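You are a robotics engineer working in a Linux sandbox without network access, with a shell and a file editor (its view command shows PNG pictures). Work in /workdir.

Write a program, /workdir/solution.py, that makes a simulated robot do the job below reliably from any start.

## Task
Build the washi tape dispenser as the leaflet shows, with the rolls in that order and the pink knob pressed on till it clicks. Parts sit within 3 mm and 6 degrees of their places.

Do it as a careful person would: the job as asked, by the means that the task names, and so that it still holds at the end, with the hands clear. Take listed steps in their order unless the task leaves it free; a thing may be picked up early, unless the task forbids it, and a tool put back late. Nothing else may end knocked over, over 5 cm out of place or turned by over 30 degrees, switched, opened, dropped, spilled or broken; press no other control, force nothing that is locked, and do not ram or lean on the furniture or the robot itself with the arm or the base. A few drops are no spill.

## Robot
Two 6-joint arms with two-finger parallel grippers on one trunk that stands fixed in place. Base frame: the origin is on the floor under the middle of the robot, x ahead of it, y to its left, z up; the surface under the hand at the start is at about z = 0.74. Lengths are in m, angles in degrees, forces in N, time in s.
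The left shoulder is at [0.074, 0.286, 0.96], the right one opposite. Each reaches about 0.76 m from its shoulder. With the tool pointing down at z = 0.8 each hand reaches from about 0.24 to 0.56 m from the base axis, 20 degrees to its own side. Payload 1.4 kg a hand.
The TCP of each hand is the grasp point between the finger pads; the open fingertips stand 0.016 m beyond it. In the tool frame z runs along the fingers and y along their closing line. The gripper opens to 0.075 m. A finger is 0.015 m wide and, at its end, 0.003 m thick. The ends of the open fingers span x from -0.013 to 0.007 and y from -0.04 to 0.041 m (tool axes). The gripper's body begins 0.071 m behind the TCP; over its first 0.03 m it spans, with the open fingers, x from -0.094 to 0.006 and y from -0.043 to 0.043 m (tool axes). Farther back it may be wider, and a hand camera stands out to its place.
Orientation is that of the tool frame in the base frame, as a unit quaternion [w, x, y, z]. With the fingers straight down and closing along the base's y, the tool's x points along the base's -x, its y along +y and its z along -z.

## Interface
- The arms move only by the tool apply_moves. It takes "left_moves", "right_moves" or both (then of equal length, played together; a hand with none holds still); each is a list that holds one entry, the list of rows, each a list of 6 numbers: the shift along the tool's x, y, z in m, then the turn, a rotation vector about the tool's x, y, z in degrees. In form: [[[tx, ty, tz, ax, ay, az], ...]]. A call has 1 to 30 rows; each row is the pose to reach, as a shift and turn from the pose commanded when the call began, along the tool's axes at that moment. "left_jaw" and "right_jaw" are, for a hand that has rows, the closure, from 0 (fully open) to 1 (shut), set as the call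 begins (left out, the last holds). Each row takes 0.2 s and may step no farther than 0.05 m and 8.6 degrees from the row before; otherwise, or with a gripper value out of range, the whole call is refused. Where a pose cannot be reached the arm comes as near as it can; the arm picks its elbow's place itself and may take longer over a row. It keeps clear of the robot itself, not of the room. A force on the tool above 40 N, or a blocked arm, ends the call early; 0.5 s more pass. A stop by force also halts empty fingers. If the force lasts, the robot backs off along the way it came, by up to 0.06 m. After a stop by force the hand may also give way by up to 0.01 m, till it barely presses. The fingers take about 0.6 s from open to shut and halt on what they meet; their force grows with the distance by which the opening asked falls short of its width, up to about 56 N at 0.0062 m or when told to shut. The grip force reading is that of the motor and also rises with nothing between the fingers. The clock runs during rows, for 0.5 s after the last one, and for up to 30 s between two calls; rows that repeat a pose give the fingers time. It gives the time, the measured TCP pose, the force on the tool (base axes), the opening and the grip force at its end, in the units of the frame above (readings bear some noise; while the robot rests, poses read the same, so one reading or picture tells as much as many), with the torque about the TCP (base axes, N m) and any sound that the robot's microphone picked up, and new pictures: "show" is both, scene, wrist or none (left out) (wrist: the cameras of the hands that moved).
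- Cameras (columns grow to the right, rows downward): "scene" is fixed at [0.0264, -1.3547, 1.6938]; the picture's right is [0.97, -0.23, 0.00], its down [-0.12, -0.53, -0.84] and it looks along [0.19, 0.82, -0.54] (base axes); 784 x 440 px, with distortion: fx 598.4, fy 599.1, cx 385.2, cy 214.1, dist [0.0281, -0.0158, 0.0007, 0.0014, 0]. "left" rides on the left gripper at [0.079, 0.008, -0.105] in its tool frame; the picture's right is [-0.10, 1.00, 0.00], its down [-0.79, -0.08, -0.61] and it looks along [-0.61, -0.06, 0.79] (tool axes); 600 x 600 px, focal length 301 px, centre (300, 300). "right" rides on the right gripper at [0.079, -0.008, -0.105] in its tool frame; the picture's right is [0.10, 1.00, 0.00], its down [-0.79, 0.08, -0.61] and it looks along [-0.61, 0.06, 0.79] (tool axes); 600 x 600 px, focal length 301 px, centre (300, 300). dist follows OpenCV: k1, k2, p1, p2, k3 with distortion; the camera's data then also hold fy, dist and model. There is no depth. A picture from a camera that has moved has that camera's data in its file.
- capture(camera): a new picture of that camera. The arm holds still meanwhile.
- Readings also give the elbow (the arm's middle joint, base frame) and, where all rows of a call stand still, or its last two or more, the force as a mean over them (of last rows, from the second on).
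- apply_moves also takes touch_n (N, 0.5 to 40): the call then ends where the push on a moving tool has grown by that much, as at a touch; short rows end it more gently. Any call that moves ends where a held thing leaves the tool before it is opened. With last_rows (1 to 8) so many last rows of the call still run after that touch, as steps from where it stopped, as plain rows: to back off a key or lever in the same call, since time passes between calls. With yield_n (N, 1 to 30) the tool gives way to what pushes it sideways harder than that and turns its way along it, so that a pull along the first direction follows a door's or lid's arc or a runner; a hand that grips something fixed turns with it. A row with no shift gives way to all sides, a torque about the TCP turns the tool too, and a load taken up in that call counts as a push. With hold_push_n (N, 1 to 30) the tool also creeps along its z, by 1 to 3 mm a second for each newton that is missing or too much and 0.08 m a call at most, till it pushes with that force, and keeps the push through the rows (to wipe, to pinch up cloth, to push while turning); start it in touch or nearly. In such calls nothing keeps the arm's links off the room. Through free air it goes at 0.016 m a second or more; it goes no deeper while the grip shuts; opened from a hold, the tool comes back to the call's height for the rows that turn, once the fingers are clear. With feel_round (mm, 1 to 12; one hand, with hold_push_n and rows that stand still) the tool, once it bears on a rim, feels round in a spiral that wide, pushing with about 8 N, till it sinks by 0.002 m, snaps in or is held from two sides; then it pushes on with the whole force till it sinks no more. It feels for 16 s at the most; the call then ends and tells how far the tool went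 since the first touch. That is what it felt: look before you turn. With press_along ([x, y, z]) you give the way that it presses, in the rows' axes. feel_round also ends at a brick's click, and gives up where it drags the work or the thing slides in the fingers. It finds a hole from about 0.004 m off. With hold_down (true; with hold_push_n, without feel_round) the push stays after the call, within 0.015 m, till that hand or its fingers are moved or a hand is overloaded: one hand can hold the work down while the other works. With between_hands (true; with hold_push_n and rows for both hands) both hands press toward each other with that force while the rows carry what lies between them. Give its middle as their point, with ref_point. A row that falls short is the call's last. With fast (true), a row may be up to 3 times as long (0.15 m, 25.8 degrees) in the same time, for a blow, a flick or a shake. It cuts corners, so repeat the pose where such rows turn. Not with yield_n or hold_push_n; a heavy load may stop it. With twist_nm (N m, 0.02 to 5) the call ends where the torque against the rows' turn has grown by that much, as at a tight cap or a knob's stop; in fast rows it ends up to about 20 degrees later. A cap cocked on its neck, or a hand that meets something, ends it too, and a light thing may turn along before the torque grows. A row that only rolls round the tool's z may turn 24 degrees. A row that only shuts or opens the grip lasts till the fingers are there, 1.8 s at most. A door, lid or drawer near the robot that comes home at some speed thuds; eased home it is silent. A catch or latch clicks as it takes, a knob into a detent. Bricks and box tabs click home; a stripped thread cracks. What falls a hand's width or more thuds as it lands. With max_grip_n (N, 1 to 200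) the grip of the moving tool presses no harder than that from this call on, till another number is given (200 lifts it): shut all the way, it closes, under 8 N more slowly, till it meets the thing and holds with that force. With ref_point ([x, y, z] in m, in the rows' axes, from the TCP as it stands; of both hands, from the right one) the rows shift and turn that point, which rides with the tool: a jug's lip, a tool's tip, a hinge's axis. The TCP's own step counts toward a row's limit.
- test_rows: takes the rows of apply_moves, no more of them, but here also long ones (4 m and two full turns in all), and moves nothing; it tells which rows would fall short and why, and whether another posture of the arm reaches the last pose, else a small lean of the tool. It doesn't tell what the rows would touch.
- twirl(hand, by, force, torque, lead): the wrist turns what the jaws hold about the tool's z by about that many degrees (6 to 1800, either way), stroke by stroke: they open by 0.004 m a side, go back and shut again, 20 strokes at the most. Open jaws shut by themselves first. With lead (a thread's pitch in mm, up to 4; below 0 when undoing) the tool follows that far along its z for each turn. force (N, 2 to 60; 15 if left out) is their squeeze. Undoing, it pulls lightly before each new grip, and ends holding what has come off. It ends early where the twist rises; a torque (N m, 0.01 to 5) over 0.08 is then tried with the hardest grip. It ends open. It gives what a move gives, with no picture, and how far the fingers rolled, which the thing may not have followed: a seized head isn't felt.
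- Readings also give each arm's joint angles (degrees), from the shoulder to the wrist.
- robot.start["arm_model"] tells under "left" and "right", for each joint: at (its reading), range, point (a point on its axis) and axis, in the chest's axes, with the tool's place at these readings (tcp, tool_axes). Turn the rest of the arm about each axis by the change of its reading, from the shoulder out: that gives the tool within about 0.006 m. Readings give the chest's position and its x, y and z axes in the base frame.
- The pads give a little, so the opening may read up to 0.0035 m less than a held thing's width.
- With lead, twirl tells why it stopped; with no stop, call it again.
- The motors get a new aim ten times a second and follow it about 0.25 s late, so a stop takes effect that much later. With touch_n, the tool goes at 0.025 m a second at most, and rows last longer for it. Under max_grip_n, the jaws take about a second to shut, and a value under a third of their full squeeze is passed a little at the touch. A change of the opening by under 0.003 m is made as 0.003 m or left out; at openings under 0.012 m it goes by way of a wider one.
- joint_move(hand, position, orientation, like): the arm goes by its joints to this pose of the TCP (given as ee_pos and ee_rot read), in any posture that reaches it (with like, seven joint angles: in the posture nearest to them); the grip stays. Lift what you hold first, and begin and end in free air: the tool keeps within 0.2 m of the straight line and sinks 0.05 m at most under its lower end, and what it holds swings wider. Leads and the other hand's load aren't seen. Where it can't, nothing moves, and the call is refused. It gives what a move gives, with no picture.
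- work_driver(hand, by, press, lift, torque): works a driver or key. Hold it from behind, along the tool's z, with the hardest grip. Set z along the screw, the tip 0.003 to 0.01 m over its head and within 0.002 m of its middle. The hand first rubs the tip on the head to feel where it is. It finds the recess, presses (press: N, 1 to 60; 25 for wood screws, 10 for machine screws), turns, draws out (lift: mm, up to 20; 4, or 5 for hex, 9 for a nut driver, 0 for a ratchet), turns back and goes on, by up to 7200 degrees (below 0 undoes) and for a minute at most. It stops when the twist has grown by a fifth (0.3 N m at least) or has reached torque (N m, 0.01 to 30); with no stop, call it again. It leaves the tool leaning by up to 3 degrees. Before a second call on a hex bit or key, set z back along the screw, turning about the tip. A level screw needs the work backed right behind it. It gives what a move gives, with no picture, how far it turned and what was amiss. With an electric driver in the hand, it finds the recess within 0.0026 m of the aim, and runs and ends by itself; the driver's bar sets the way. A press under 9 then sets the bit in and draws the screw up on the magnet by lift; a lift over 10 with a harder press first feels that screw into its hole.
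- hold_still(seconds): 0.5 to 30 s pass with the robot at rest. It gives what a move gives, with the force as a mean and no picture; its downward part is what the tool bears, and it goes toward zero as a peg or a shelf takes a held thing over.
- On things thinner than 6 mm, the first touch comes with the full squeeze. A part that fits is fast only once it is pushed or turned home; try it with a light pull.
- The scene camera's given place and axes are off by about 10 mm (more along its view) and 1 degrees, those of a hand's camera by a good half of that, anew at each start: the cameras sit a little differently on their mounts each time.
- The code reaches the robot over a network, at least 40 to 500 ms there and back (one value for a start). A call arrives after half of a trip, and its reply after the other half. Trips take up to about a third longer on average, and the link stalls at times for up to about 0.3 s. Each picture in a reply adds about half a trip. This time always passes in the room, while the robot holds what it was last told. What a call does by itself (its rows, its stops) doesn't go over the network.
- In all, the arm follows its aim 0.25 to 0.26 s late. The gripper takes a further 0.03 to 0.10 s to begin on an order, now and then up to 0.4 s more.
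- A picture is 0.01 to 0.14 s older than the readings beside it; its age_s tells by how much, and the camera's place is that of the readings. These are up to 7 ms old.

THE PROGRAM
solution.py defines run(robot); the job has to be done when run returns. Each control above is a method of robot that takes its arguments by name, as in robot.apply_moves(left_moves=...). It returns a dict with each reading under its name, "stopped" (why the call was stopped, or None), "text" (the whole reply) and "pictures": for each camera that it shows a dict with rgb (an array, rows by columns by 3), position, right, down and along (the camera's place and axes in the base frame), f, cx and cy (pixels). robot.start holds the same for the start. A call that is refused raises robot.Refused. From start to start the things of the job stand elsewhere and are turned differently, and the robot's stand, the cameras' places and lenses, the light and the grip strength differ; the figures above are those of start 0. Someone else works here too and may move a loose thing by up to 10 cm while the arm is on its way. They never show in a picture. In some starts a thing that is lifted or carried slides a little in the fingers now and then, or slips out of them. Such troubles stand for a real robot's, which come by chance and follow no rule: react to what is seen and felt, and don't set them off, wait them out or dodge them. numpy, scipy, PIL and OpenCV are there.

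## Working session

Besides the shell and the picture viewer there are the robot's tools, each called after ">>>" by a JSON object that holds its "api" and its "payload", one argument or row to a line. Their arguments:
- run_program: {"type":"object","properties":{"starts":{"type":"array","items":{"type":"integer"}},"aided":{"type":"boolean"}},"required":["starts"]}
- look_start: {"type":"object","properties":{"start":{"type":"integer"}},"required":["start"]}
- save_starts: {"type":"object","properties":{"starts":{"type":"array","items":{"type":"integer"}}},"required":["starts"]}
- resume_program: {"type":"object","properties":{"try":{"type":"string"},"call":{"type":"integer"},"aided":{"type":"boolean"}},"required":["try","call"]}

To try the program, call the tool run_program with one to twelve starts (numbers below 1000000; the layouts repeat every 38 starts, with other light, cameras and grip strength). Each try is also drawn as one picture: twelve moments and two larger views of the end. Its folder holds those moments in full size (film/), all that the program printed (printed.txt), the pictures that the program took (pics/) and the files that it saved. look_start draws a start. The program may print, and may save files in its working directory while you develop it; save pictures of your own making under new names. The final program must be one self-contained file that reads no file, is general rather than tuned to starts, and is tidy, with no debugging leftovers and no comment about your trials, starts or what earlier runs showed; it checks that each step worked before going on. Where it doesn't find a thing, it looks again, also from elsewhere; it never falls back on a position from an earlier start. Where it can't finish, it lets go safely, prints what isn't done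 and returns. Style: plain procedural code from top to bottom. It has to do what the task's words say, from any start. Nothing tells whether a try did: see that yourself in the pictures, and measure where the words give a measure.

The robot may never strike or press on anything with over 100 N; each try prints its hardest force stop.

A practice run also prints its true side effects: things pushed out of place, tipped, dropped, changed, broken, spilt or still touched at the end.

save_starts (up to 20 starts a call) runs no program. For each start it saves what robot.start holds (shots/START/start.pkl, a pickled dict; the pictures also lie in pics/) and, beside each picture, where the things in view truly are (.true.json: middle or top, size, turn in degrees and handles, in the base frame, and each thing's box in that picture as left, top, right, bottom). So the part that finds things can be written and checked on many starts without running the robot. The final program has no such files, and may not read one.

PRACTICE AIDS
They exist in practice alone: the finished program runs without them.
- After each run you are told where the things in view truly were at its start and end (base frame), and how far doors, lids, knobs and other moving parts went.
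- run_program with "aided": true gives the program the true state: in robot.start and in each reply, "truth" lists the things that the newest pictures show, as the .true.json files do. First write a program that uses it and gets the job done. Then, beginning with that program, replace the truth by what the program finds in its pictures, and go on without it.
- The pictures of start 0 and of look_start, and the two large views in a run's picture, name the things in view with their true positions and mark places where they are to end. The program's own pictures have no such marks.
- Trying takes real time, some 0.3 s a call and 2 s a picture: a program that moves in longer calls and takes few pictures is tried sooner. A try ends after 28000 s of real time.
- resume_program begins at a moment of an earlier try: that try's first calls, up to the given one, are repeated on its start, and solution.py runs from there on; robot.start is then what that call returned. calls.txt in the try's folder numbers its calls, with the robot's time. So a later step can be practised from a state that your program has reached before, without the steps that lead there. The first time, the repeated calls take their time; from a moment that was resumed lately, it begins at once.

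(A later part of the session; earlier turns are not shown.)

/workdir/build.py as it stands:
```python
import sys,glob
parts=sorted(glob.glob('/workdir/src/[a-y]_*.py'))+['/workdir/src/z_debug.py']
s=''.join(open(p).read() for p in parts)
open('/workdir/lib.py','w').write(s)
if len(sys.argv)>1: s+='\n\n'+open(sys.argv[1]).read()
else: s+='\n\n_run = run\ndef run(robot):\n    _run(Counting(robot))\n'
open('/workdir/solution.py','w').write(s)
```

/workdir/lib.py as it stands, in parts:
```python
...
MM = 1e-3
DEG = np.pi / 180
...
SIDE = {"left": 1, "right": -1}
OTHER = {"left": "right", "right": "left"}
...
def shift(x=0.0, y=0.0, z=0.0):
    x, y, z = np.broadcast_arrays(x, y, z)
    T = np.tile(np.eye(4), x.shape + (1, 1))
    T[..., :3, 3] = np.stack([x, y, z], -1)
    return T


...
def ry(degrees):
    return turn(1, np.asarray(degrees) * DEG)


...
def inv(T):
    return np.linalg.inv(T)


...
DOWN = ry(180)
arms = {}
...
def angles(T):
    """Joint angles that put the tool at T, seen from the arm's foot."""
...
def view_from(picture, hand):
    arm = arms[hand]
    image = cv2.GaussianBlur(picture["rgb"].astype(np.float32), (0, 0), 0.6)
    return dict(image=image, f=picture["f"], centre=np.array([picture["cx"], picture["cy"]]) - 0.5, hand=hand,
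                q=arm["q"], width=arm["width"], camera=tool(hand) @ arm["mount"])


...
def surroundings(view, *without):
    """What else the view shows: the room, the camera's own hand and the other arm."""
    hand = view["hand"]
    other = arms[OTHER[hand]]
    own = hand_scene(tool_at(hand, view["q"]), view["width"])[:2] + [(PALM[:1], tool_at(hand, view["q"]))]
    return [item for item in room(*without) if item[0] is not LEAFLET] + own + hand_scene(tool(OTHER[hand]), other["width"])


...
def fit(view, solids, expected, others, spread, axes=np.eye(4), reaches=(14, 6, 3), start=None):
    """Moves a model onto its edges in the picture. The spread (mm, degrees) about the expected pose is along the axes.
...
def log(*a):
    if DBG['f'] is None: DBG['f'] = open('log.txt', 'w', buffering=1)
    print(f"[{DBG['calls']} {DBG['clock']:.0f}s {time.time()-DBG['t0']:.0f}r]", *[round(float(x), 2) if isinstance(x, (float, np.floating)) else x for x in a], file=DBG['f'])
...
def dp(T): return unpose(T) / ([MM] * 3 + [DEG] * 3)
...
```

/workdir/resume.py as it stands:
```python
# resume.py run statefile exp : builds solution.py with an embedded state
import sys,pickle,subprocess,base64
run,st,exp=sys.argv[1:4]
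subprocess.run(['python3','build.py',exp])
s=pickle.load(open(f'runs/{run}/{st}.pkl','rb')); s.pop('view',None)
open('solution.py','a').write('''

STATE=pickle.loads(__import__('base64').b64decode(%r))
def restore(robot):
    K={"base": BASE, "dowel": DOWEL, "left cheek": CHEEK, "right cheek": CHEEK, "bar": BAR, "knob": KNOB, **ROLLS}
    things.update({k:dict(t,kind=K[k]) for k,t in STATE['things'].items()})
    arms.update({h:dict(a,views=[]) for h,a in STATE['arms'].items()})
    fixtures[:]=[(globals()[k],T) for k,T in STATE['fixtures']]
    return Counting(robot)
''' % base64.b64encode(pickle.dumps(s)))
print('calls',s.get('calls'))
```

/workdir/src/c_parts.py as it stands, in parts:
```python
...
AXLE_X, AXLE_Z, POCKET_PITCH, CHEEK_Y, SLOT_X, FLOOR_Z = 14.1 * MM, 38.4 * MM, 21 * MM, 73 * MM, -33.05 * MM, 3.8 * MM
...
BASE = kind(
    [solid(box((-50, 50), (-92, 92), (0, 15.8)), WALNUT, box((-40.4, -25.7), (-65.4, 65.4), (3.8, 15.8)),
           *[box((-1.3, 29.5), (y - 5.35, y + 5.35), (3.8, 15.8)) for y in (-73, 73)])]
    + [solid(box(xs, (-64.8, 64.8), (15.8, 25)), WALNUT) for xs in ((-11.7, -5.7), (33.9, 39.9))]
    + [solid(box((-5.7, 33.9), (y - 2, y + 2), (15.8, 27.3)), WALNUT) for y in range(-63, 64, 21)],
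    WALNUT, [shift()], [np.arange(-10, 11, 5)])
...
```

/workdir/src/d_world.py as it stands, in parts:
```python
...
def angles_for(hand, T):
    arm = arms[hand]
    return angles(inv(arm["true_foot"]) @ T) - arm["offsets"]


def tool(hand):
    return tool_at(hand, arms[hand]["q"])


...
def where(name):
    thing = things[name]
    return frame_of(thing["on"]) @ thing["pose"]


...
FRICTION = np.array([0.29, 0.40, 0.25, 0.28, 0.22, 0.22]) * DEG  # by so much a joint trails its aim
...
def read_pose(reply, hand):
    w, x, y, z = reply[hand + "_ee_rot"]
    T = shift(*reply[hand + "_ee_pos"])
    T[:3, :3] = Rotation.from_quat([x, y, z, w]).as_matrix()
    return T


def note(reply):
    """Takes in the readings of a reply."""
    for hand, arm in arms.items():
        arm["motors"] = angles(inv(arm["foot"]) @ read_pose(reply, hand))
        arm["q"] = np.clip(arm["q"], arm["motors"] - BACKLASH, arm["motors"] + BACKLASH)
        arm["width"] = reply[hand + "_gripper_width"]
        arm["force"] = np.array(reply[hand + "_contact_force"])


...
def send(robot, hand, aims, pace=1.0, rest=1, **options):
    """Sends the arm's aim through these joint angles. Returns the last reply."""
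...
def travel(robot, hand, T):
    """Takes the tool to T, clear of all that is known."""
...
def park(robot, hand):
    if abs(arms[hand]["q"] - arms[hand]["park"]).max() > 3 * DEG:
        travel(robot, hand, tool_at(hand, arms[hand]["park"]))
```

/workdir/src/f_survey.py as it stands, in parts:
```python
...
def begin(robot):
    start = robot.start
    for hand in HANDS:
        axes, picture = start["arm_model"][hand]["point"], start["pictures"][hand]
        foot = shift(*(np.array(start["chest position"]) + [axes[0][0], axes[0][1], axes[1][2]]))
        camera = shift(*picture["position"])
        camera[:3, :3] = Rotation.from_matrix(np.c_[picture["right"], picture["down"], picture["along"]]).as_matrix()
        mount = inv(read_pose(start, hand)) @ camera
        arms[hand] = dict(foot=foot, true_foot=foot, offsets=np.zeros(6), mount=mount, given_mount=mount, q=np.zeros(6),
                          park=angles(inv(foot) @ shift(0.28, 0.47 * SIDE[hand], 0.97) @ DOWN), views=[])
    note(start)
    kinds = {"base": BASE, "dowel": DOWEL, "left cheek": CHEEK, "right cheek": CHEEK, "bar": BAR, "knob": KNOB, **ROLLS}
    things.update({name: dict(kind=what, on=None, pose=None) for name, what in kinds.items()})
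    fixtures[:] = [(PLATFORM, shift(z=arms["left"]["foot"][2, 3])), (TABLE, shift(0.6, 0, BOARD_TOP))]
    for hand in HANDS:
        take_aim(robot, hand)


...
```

>>> {"api": "resume_program", "payload": {
  "try": "012_start0",
  "call": 57
}}

```text
start 0: the program ran to its end; ended at 358 s after 49 calls; force stops 0; side effects: none; picture: runs/016_start0/film.png
truly, at the start (base frame, m): dispenser cheek middle [0.29, 0.2, 0.773], turned -90.0 degrees; dispenser cheek middle [0.29, -0.14, 0.773], turned -90.0 degrees; patterned roll middle [0.322, -0.294, 0.753], turned 170.0 degrees; patterned roll middle [0.538, 0.149, 0.753], turned 106.0 degrees; patterned roll middle [0.514, -0.215, 0.753], turned -54.0 degrees; patterned roll middle [0.483, 0.283, 0.753], turned -63.0 degrees; patterned roll middle [0.497, -0.133, 0.753], turned -130.0 degrees; patterned roll middle [0.325, 0.295, 0.753], turned 110.0 degrees; dowel middle [0.263, 0.031, 0.767], turned 0.0 degrees; tear bar middle [0.382, 0.202, 0.762], turned 88.0 degrees; end knob middle [0.208, 0.025, 0.753], turned 154.0 degrees; taping board middle [0.38, 0.03, 0.751], turned -90.0 degrees; dispenser base middle [0.426, 0.03, 0.76], turned -90.0 degrees; tape dispenser leaflet middle [0.699, -0.06, 0.873], turned -86.0 degrees
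truly, at the end (base frame, m): dispenser cheek middle [0.29, 0.2, 0.773], turned -90.0 degrees; dispenser cheek middle [0.29, -0.14, 0.773], turned -90.0 degrees; patterned roll middle [0.322, -0.294, 0.753], turned 170.0 degrees; patterned roll middle [0.538, 0.149, 0.753], turned 106.0 degrees; patterned roll middle [0.514, -0.215, 0.753], turned -54.0 degrees; patterned roll middle [0.483, 0.283, 0.753], turned -63.0 degrees; patterned roll middle [0.497, -0.133, 0.753], turned -130.0 degrees; patterned roll middle [0.325, 0.295, 0.753], turned 110.0 degrees; dowel middle [0.263, 0.031, 0.767], turned 0.0 degrees; tear bar middle [0.382, 0.202, 0.762], turned 88.0 degrees; end knob middle [0.208, 0.025, 0.753], turned 154.0 degrees; dispenser base middle [0.426, 0.03, 0.76], turned -90.0 degrees; taping board middle [0.38, 0.03, 0.751], turned -90.0 degrees; tape dispenser leaflet middle [0.699, -0.06, 0.873], turned -86.0 degrees
```

```bash
cd /workdir && cat runs/016_start0/log.txt | cut -c1-430
```

```text
[3 129s 5r] uni (0, 0) read [ 0.26 -1.07 -0.54 -0.    0.05  0.08] seen [ 1.33 -1.14 -0.58]
[4 132s 6r] uni (0, 0) read [-0.11 -0.79  0.4   0.14  0.17 -0.05] seen [ 0.51 -1.26  0.29]
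[5 135s 8r] uni (0, 0) read [-0.71 -1.07 -0.04 -0.12  0.05 -0.04] seen [ 0.63 -0.46 -0.34]
[6 138s 9r] uni (0, 0) read [-0.4  -1.17 -1.64 -0.1   0.05 -0.1 ] seen [ 0.47 -0.77 -1.75]
[7 141s 11r] uni (0.4, 0) read [-1.22  0.11 -2.52  0.36  0.4  -0.06] seen [-0.4  -0.15 -2.94]
[8 143s 12r] uni (0.8, 0) read [-0.48 -0.29 -2.38  0.24  0.17 -0.01] seen [ 0.24 -0.26 -2.5 ]
[9 146s 13r] uni (1.2, 0) read [ 0.58 -0.82 -0.95  0.13 -0.06 -0.02] seen [ 1.36 -0.8  -1.14]
[10 149s 15r] uni (0, 0.4) read [ 0.03 -0.57  0.65  0.12 -0.06  0.13] seen [ 1.03 -0.82  0.41]
[11 152s 17r] uni (0, 0.8) read [ 0.02 -1.17 -0.74 -0.12  0.05 -0.09] seen [ 1.57 -0.06 -0.77]
[12 155s 18r] uni (0, 1.2) read [-0.4  -0.62  0.46 -0.01  0.06 -0.05] seen [1.06 0.31 0.36]
[13 158s 20r] uni (0, 0) read [-0.27 -0.44  0.14  0.01 -0.06 -0.02] seen [ 0.76 -0.45  0.21]
[13 158s 20r] {'left_ee_pos': [0.4399, 0.0929, 0.8151], 'left_ee_rot': [0.157, -0.001, 0.988, -0.01], 'left_contact_force': [-0.3, -0.1, 1.1], 'left_mean force': [0.39, -0.37, 0.77], 'left_torque': [-0.03, 0.01, -0.02], 'left_gripper_width': 0.0751, 'left_grasp_force': 0.1, 'left_joint angles': [28.8, 36.4, 0.0, 94.4, 32.7, 97.7, 27.9], 'left_elbow': [0.2151, 0.215, 1.1719], "left joints allow a turn about the tool's z of": [1
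[14 165s 23r] dith (0, 0) read [-1.2   0.05 -1.29  0.13  0.17 -0.14] seen [-0.52 -0.39 -1.77]
[15 172s 26r] dith (0, 0) read [-0.5  -0.39 -0.13  0.    0.06 -0.19] seen [ 0.66  0.27 -0.5 ]
[16 180s 29r] dith (0, 0) read [ 0.03 -1.12  0.22 -0.22 -0.08 -0.13] seen [ 0.59 -1.77  0.05]
[17 187s 32r] dith (0, 0) read [-0.51 -0.68  0.26 -0.1   0.06 -0.24] seen [-0.   -1.38  0.06]
[18 194s 35r] dith (0.4, 0) read [-0.38 -0.1   0.08  0.12  0.06 -0.09] seen [ 0.17 -0.6  -0.28]
[19 201s 39r] dith (0.8, 0) read [-0.04 -0.81 -0.11  0.    0.17 -0.14] seen [ 0.79 -0.84 -0.5 ]
[20 208s 43r] dith (1.2, 0) read [ 0.19 -0.36 -2.25 -0.02 -0.06  0.04] seen [ 1.16 -0.08 -2.18]
[21 216s 46r] dith (0, 0.4) read [-0.71 -0.02  0.29 -0.13  0.17 -0.08] seen [ 0.02 -0.32  0.01]
[22 223s 49r] dith (0, 0.8) read [-0.68  0.56 -0.62  0.01  0.06 -0.26] seen [ 0.47  1.01 -0.97]
[23 230s 53r] dith (0, 1.2) read [-1.28  1.19 -0.65  0.23  0.29 -0.22] seen [-0.49  1.14 -1.11]
[24 238s 56r] dith (0, 0) read [-1.3   0.47 -0.77 -0.01  0.28  0.08] seen [-0.81 -0.26 -1.17]
[28 249s 62r] uni (0, 0) read [-0.28  2.39 -0.52 -0.01 -0.09 -0.09] seen [ 0.55  1.86 -0.99]
[29 252s 63r] uni (0, 0) read [-1.31  1.69 -0.31  0.08 -0.2   0.1 ] seen [-0.48  1.32 -0.56]
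[30 255s 65r] uni (0, 0) read [-0.87  1.28 -1.21 -0.02  0.03  0.03] seen [ 0.24  0.54 -1.78]
[31 258s 67r] uni (0, 0) read [-0.56  1.23 -0.61  0.05 -0.21  0.32] seen [ 0.3   1.1  -1.01]
[32 261s 68r] uni (0.4, 0) read [-0.65  1.31 -0.71 -0.07  0.03  0.34] seen [ 0.5   0.67 -1.05]
[33 264s 70r] uni (0.8, 0) read [ 0.02  1.7  -0.72 -0.17  0.14  0.19] seen [ 1.02  1.14 -1.27]
[34 266s 72r] uni (1.2, 0) read [-0.07  1.   -0.4  -0.14  0.25  0.01] seen [ 1.03  0.01 -0.96]
[35 269s 73r] uni (0, 0.4) read [ 0.59  1.46 -0.01  0.17 -0.19  0.36] seen [ 1.28  0.91 -0.54]
[36 272s 75r] uni (0, 0.8) read [ 0.23  1.51 -0.21 -0.04  0.26  0.09] seen [ 0.89  1.   -0.68]
[37 275s 77r] uni (0, 1.2) read [-0.37  1.41  0.29 -0.05  0.03  0.01] seen [-0.26  2.12 -0.04]
[38 278s 78r] uni (0, 0) read [-0.7   1.88  0.09  0.18  0.04  0.27] seen [ 0.39  1.   -0.34]
[38 278s 78r] {'right_ee_pos': [0.4401, -0.0387, 0.8125], 'right_ee_rot': [0.134, -0.016, 0.991, 0.005], 'right_contact_force': [0.4, -0.6, 0.4], 'right_mean force': [-0.66, -0.26, 0.82], 'right_torque': [-0.01, -0.03, 0.02], 'right_gripper_width': 0.0751, 'right_grasp_force': 0.1, 'right_joint angles': [34.5, 45.0, 0.0, 79.7, 42.1, 98.0, 31.7], 'right_elbow': [0.2299, -0.183, 1.1471], "right joints allow a turn about the tool
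[39 285s 81r] dith (0, 0) read [-1.26  0.17 -1.5  -0.28  0.25  0.22] seen [-0.8   0.23 -2.12]
[40 292s 85r] dith (0, 0) read [-0.17  1.12  1.69 -0.05  0.03  0.25] seen [-0.    1.37  1.21]
[41 300s 88r] dith (0, 0) read [-0.96  0.47 -1.8  -0.04  0.14  0.14] seen [-0.5   0.92 -2.22]
[42 307s 92r] dith (0, 0) read [-0.27  0.69 -0.5  -0.04  0.14  0.14] seen [-0.04  1.04 -1.25]
[43 314s 95r] dith (0.4, 0) read [-0.22  0.34 -0.1  -0.17  0.14  0.18] seen [-0.05  0.63 -0.57]
[44 321s 99r] dith (0.8, 0) read [ 1.03  1.53  1.19  0.2  -0.19  0.17] seen [1.63 1.13 0.68]
[45 329s 102r] dith (1.2, 0) read [ 1.41  1.88  1.78  0.23 -0.19 -0.09] seen [1.79 1.51 1.4 ]
[46 336s 106r] dith (0, 0.4) read [-0.67  0.27 -0.4  -0.05  0.14  0.19] seen [-0.93  1.42 -0.94]
[47 343s 109r] dith (0, 0.8) read [ 0.64  1.13  0.99  0.08 -0.08  0.02] seen [0.4  2.26 0.2 ]
[48 350s 113r] dith (0, 1.2) read [0.48 1.21 0.59 0.06 0.03 0.15] seen [ 0.16  2.38 -0.23]
[49 358s 117r] dith (0, 0) read [-0.39 -0.07  0.4  -0.15  0.02  0.02] seen [-0.13  0.49  0.06]
```

```bash
cd /workdir && python3 - <<'E'
p='/workdir/src/d_world.py'; s=open(p).read()
s=s.replace('''def note(reply):
    """Takes in the readings of a reply."""
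    for hand, arm in arms.items():
        arm["motors"] = angles(inv(arm["foot"]) @ read_pose(reply, hand))
''','''def read_camera(picture):
    T = shift(*picture["position"])
    T[:3, :3] = Rotation.from_matrix(np.c_[picture["right"], picture["down"], picture["along"]]).as_matrix()
    return T


def note(reply):
    """Takes in the readings of a reply. A picture's data give the tool's turn with more digits."""
    for hand, arm in arms.items():
        T = read_pose(reply, hand)
        if hand in reply["pictures"]:
            T[:3, :3] = read_camera(reply["pictures"][hand])[:3, :3] @ arm["given_mount"][:3, :3].T
        arm["motors"] = angles(inv(arm["foot"]) @ T)
''')
open(p,'w').write(s)
p='/workdir/src/f_survey.py'; s=open(p).read()
s=s.replace('''        camera = shift(*picture["position"])
        camera[:3, :3] = Rotation.from_matrix(np.c_[picture["right"], picture["down"], picture["along"]]).as_matrix()
        mount = inv(read_pose(start, hand)) @ camera
''','''        mount = inv(read_pose(start, hand)) @ read_camera(picture)
''')
open(p,'w').write(s)
E
cat > exp/rep.py <<'E'
def run(robot):
    robot=restore(robot)
    for hand in ['left']:
        park(robot,OTHER[hand])
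        B=where('base').copy()
        T0=B@shift(AXLE_X,CHEEK_Y*SIDE[hand],0.065)@ry(-15)@DOWN
        travel(robot,hand,shift(z=0.01)@T0)
        def report(tag,d,r):
            v=view_from(r['pictures'][hand],hand); T,s=fit(v,BASE['solids'],B,surroundings(v,'base'),(3,3,3,1,1,1),reaches=(8,4,3))
            a=arms[hand]
            log(tag,d,'read',dp(shift(*-T0[:3,3])@tool(hand)@inv(T0)@shift(*T0[:3,3]))[:3],'seen',dp(shift(*-T0[:3,3])@B@inv(T)@tool(hand)@inv(T0)@shift(*T0[:3,3]))[:3],'lag',(a['aim']-a['motors'])/DEG)
        for n in (24,8):
          for d in [(0,0)]*6:
            T=shift(d[0]*MM,d[1]*MM)@T0; q=angles_for(hand,T); up=angles_for(hand,shift(z=0.01)@T)
            way=np.where(abs(q-up)>1e-9,np.sign(q-up),1); first=q-way*np.maximum(abs(q-up),0.7*DEG)
            aims=[first-way*FRICTION]*3+list(np.linspace(first,q,n)+way*FRICTION)
            r=send(robot,hand,aims,rest=1,show='wrist'); report(f'slow{n}',d,r)
        for i in range(5):
            r=send(robot,hand,[arms[hand]['aim']],rest=3,show='wrist'); report('still',i,r)
        for i in range(24):
            r=send(robot,hand,[arms[hand]['aim']+way*0.05*DEG*(1 if i<8 else -2)],rest=0,show='wrist'); report('ramp',(arms[hand]['motors']-q)*way/DEG,r)
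E
python3 resume.py 012_start0 state057 exp/rep.py
```

```text
calls None
```

>>> {"api": "resume_program", "payload": {
  "try": "012_start0",
  "call": 57
}}

```text
start 0: the program ran to its end; ended at 234 s after 43 calls; force stops 0; side effects: none; picture: runs/017_start0/film.png
truly, at the start (base frame, m): dispenser cheek middle [0.29, 0.2, 0.773], turned -90.0 degrees; dispenser cheek middle [0.29, -0.14, 0.773], turned -90.0 degrees; patterned roll middle [0.322, -0.294, 0.753], turned 170.0 degrees; patterned roll middle [0.538, 0.149, 0.753], turned 106.0 degrees; patterned roll middle [0.514, -0.215, 0.753], turned -54.0 degrees; patterned roll middle [0.483, 0.283, 0.753], turned -63.0 degrees; patterned roll middle [0.497, -0.133, 0.753], turned -130.0 degrees; patterned roll middle [0.325, 0.295, 0.753], turned 110.0 degrees; dowel middle [0.263, 0.031, 0.767], turned 0.0 degrees; tear bar middle [0.382, 0.202, 0.762], turned 88.0 degrees; end knob middle [0.208, 0.025, 0.753], turned 154.0 degrees; taping board middle [0.38, 0.03, 0.751], turned -90.0 degrees; dispenser base middle [0.426, 0.03, 0.76], turned -90.0 degrees; tape dispenser leaflet middle [0.699, -0.06, 0.873], turned -86.0 degrees
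truly, at the end (base frame, m): dispenser cheek middle [0.29, 0.2, 0.773], turned -90.0 degrees; dispenser cheek middle [0.29, -0.14, 0.773], turned -90.0 degrees; patterned roll middle [0.322, -0.294, 0.753], turned 170.0 degrees; patterned roll middle [0.538, 0.149, 0.753], turned 106.0 degrees; patterned roll middle [0.514, -0.215, 0.753], turned -54.0 degrees; patterned roll middle [0.483, 0.283, 0.753], turned -63.0 degrees; patterned roll middle [0.497, -0.133, 0.753], turned -130.0 degrees; patterned roll middle [0.325, 0.295, 0.753], turned 110.0 degrees; dowel middle [0.263, 0.031, 0.767], turned 0.0 degrees; tear bar middle [0.382, 0.202, 0.762], turned 88.0 degrees; end knob middle [0.208, 0.025, 0.753], turned 154.0 degrees; dispenser base middle [0.426, 0.03, 0.76], turned -90.0 degrees; taping board middle [0.38, 0.03, 0.751], turned -90.0 degrees; tape dispenser leaflet middle [0.699, -0.06, 0.873], turned -86.0 degrees
```

```bash
cd /workdir && cat runs/017_start0/log.txt | cut -d' ' -f4- | cut -c1-230
```

```text
slow24 (0, 0) read [-0.9  -0.81 -0.82] seen [ 0.08 -0.95 -0.82] lag [-0.14  0.32  0.19 -0.23  0.38  0.35]
slow24 (0, 0) read [-0.97 -1.27 -0.03] seen [-0.   -0.97 -0.28] lag [-0.17  0.43  0.18 -0.26  0.52  0.3 ]
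slow24 (0, 0) read [-1.05 -0.55 -0.66] seen [ 0.03 -0.31 -0.62] lag [-0.21  0.52 -0.13  0.04  0.27  0.12]
slow24 (0, 0) read [-1.43 -0.21 -1.58] seen [-0.27  0.05 -2.19] lag [-0.17  0.27  0.09 -0.23  0.27  0.29]
slow24 (0, 0) read [-0.68 -1.27 -0.43] seen [ 0.3  -1.11 -0.33] lag [-0.17  0.32  0.28 -0.28  0.48  0.31]
slow24 (0, 0) read [-0.64 -0.58 -0.94] seen [ 0.16 -0.75 -0.82] lag [-0.13  0.37  0.06 -0.07  0.19  0.01]
slow8 (0, 0) read [-0.82 -1.08 -0.35] seen [ 0.61 -0.44 -0.48] lag [-0.29  0.43  0.11 -0.12  0.48  0.5 ]
slow8 (0, 0) read [-0.47 -0.78 -0.62] seen [ 0.33 -1.25 -0.68] lag [-0.08  0.26  0.34 -0.36  0.21 -0.04]
slow8 (0, 0) read [-0.75 -1.35 -0.78] seen [ 0.44 -0.81 -0.95] lag [-0.24  0.12  0.54 -0.55  0.5   0.27]
slow8 (0, 0) read [ 0.34 -0.87 -0.21] seen [ 1.   -1.26 -0.42] lag [-0.08  0.09  0.74 -0.67  0.12  0.02]
slow8 (0, 0) read [-1.68 -0.83 -1.52] seen [-0.52 -0.44 -1.81] lag [-0.19  0.04  0.51 -0.7   0.5   0.29]
slow8 (0, 0) read [-0.93 -0.33 -1.21] seen [-0.07 -0.43 -1.33] lag [-0.12  0.28  0.15 -0.24  0.15 -0.03]
still 0 read [-1.01 -0.3  -1.3 ] seen [-0.15 -0.44 -1.43] lag [-0.11  0.28  0.14 -0.24  0.15 -0.03]
still 1 read [-1.08 -0.25 -1.3 ] seen [-0.23 -0.47 -1.51] lag [-0.1   0.29  0.12 -0.25  0.15 -0.03]
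still 2 read [-1.08 -0.25 -1.4 ] seen [-0.32 -0.48 -1.59] lag [-0.1   0.27  0.14 -0.25  0.15 -0.03]
still 3 read [-1.15 -0.19 -1.49] seen [-0.41 -0.52 -1.65] lag [-0.1   0.26  0.12 -0.24  0.14 -0.03]
still 4 read [-1.23 -0.15 -1.59] seen [-0.48 -0.54 -1.74] lag [-0.09  0.26  0.09 -0.23  0.14 -0.04]
ramp [0.2  0.14 0.15 0.04 0.08 0.26] read [-1.23 -0.14 -1.59] seen [-0.53 -0.56 -1.79] lag [-0.14  0.31  0.15 -0.29  0.19  0.01]
ramp [0.34 0.12 0.24 0.17 0.13 0.42] read [-1.52 -0.87 -1.81] seen [-0.75 -1.38 -1.99] lag [-0.05  0.38  0.11 -0.21  0.19 -0.1 ]
ramp [0.34 0.24 0.27 0.38 0.13 0.44] read [-1.22 -1.06 -2.72] seen [-0.72 -1.46 -2.72] lag [-0.1   0.31  0.13 -0.05  0.24 -0.07]
ramp [0.36 0.29 0.36 0.58 0.15 0.43] read [-1.11 -1.24 -3.33] seen [-0.41 -1.67 -3.27] lag [-0.13  0.31  0.09  0.1   0.27 -0.01]
ramp [0.42 0.51 0.27 0.44 0.24 0.4 ] read [-1.72 -1.03 -4.57] seen [-1.23 -1.54 -4.71] lag [-0.12  0.14  0.23 -0.09  0.23  0.07]
ramp [0.43 0.5  0.3  0.45 0.24 0.4 ] read [-1.82 -1.03 -4.57] seen [-1.25 -1.57 -4.76] lag [-0.16  0.2   0.25 -0.13  0.28  0.12]
ramp [0.45 0.51 0.37 0.5  0.25 0.41] read [-2.12 -1.03 -4.96] seen [-1.63 -1.47 -5.17] lag [-0.19  0.24  0.23 -0.13  0.32  0.16]
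ramp [0.46 0.49 0.63 0.67 0.26 0.44] read [-2.93 -0.73 -5.84] seen [-2.19 -1.26 -5.91] lag [-0.23  0.31  0.02 -0.01  0.36  0.18]
ramp [0.45 0.44 0.62 0.63 0.25 0.42] read [-2.9  -0.75 -5.45] seen [-2.21 -1.29 -5.92] lag [-0.14  0.26 -0.07  0.05  0.27  0.1 ]
ramp [0.33 0.46 0.56 0.47 0.22 0.37] read [-3.31 -0.61 -5.42] seen [-2.55 -1.15 -5.59] lag [-0.16  0.14 -0.11 -0.01  0.2   0.05]
ramp [0.5  0.46 0.55 0.41 0.27 0.43] read [-3.53 -0.64 -5.41] seen [-2.66 -1.13 -5.58] lag [ 0.11  0.04 -0.2   0.03  0.05 -0.11]
ramp [0.38 0.45 0.29 0.08 0.22 0.41] read [-3.34 -0.9  -4.3 ] seen [-2.54 -1.17 -4.78] lag [ 0.09 -0.05 -0.04 -0.2   0.   -0.19]
ramp [ 0.34  0.44  0.17 -0.09  0.22  0.39] read [-3.29 -0.9  -3.79] seen [-2.51 -1.18 -4.31] lag [ 0.15 -0.14 -0.02 -0.27 -0.1  -0.27]
ramp [0.27 0.42 0.09 0.07 0.24 0.38] read [-2.13 -1.44 -3.26] seen [-1.36 -1.77 -3.6 ] lag [ 0.18 -0.22 -0.04 -0.01 -0.22 -0.36]
ramp [ 0.25  0.39  0.08 -0.05  0.24  0.36] read [-2.47 -1.23 -3.04] seen [-1.68 -1.54 -3.61] lag [ 0.26 -0.29 -0.13 -0.03 -0.32 -0.44]
ramp [ 0.03  0.22  0.07 -0.04 -0.07  0.25] read [-1.7  -0.78 -1.87] seen [-1.12 -1.46 -2.63] lag [ 0.14 -0.22 -0.22  0.08 -0.11 -0.43]
ramp [-0.07  0.26  0.01 -0.09 -0.04  0.12] read [-1.22  0.01 -1.86] seen [-0.9  -0.79 -2.59] lag [ 0.14 -0.36 -0.26  0.13 -0.24 -0.4 ]
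ramp [-0.03  0.09  0.05 -0.22 -0.02  0.18] read [-1.48  0.15 -0.86] seen [-0.87 -0.74 -1.63] lag [ 0.28 -0.29 -0.4   0.1  -0.36 -0.56]
ramp [-0.08  0.06 -0.33 -0.54 -0.04  0.14] read [-0.5  -0.31  0.81] seen [ 0.08 -1.17  0.09] lag [ 0.33 -0.36 -0.12 -0.12 -0.44 -0.62]
ramp [-0.17  0.07 -0.52 -0.81 -0.05  0.03] read [-0.22  0.37  1.44] seen [ 0.12 -0.36  0.64] lag [ 0.34 -0.47 -0.03 -0.29 -0.53 -0.61]
ramp [-0.23 -0.15 -0.48 -0.8  -0.33 -0.38] read [-0.11  0.14  2.81] seen [ 0.46 -0.54  2.05] lag [ 0.38 -0.35 -0.17 -0.18 -0.35 -0.3 ]
ramp [-0.48 -0.31 -0.53 -0.79 -0.52 -0.5 ] read [1.16 1.   4.17] seen [1.67 0.56 3.63] lag [ 0.23 -0.29 -0.22 -0.07 -0.26 -0.28]
ramp [-0.55 -0.39 -0.69 -1.05 -0.54 -0.55] read [1.46 1.38 5.37] seen [1.83 0.54 4.62] lag [ 0.26 -0.31 -0.16 -0.23 -0.34 -0.33]
ramp [-0.57 -0.52 -0.67 -1.04 -0.65 -0.51] read [1.56 1.06 6.15] seen [2.19 0.35 5.77] lag [ 0.34 -0.28 -0.28 -0.12 -0.33 -0.47]
```

```bash
cd /workdir && awk '/^\[15[5-9]|^\[16[0-9]|^\[19[0-9]/' runs/012_start1/log.txt | cut -c1-150;
```

```text
[155 279s 261r] VIEW 41 right
[155 279s 261r] measure orange 0.97 1.0 0.55 [ 0.89 -0.   -0.1 ] [0.42 0.1  0.66]
[156 281s 262r] set down [-0.53  0.54 -0.56  0.13  0.15 -0.11]
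[158 283s 265r] plan orange left 9 0.22 0.04 None
[162 295s 272r] VIEW 42 left
[162 295s 272r] measure orange 0.75 1.0 0.51 [-0.68 -0.02 -0.91] [2.7  0.38 1.13]
[162 295s 272r] FAILED the orange is not where it was
[164 299s 275r] VIEW 43 left
[166 302s 277r] VIEW 44 left
[168 305s 279r] VIEW 45 left
[168 305s 279r] measure orange 0.52 1.0 0.66 [-11.25 -13.37  -2.12] [-4.2   3.56  1.05]
[168 305s 279r] measure orange 0.98 1.0 0.81 [  0.38  -1.26 -15.49] [ 0.98 -4.49 -0.38]
[168 305s 279r] spot orange 0.98 [ 490.66 -133.66  768.12]
[168 305s 279r] plan orange left 9 0.18 0.04 None
[193 346s 314r] VIEW 51 right
[193 346s 314r] measure yellow 0.97 1.0 1.0 [-0.22  0.12  0.01] [-0.06 -1.11  0.99]
[195 349s 316r] at grasp [ 0.59 -0.11  0.09 -0.03 -0.02 -0.04]
[196 352s 318r] width 43.7 45.0
[199 360s 326r] VIEW 52 right
[199 360s 326r] measure base 0.96 0.15 0.72 [ 0.3  -0.53  0.21] [-0.71  0.53  0.06]
[199 360s 326r] GAVE UP yellow the base is not where it was
```

```bash
cd /workdir && python3 show.py 012_start1 3 0.8 41 42 48 49 51 52
```

```text
(no output)
```

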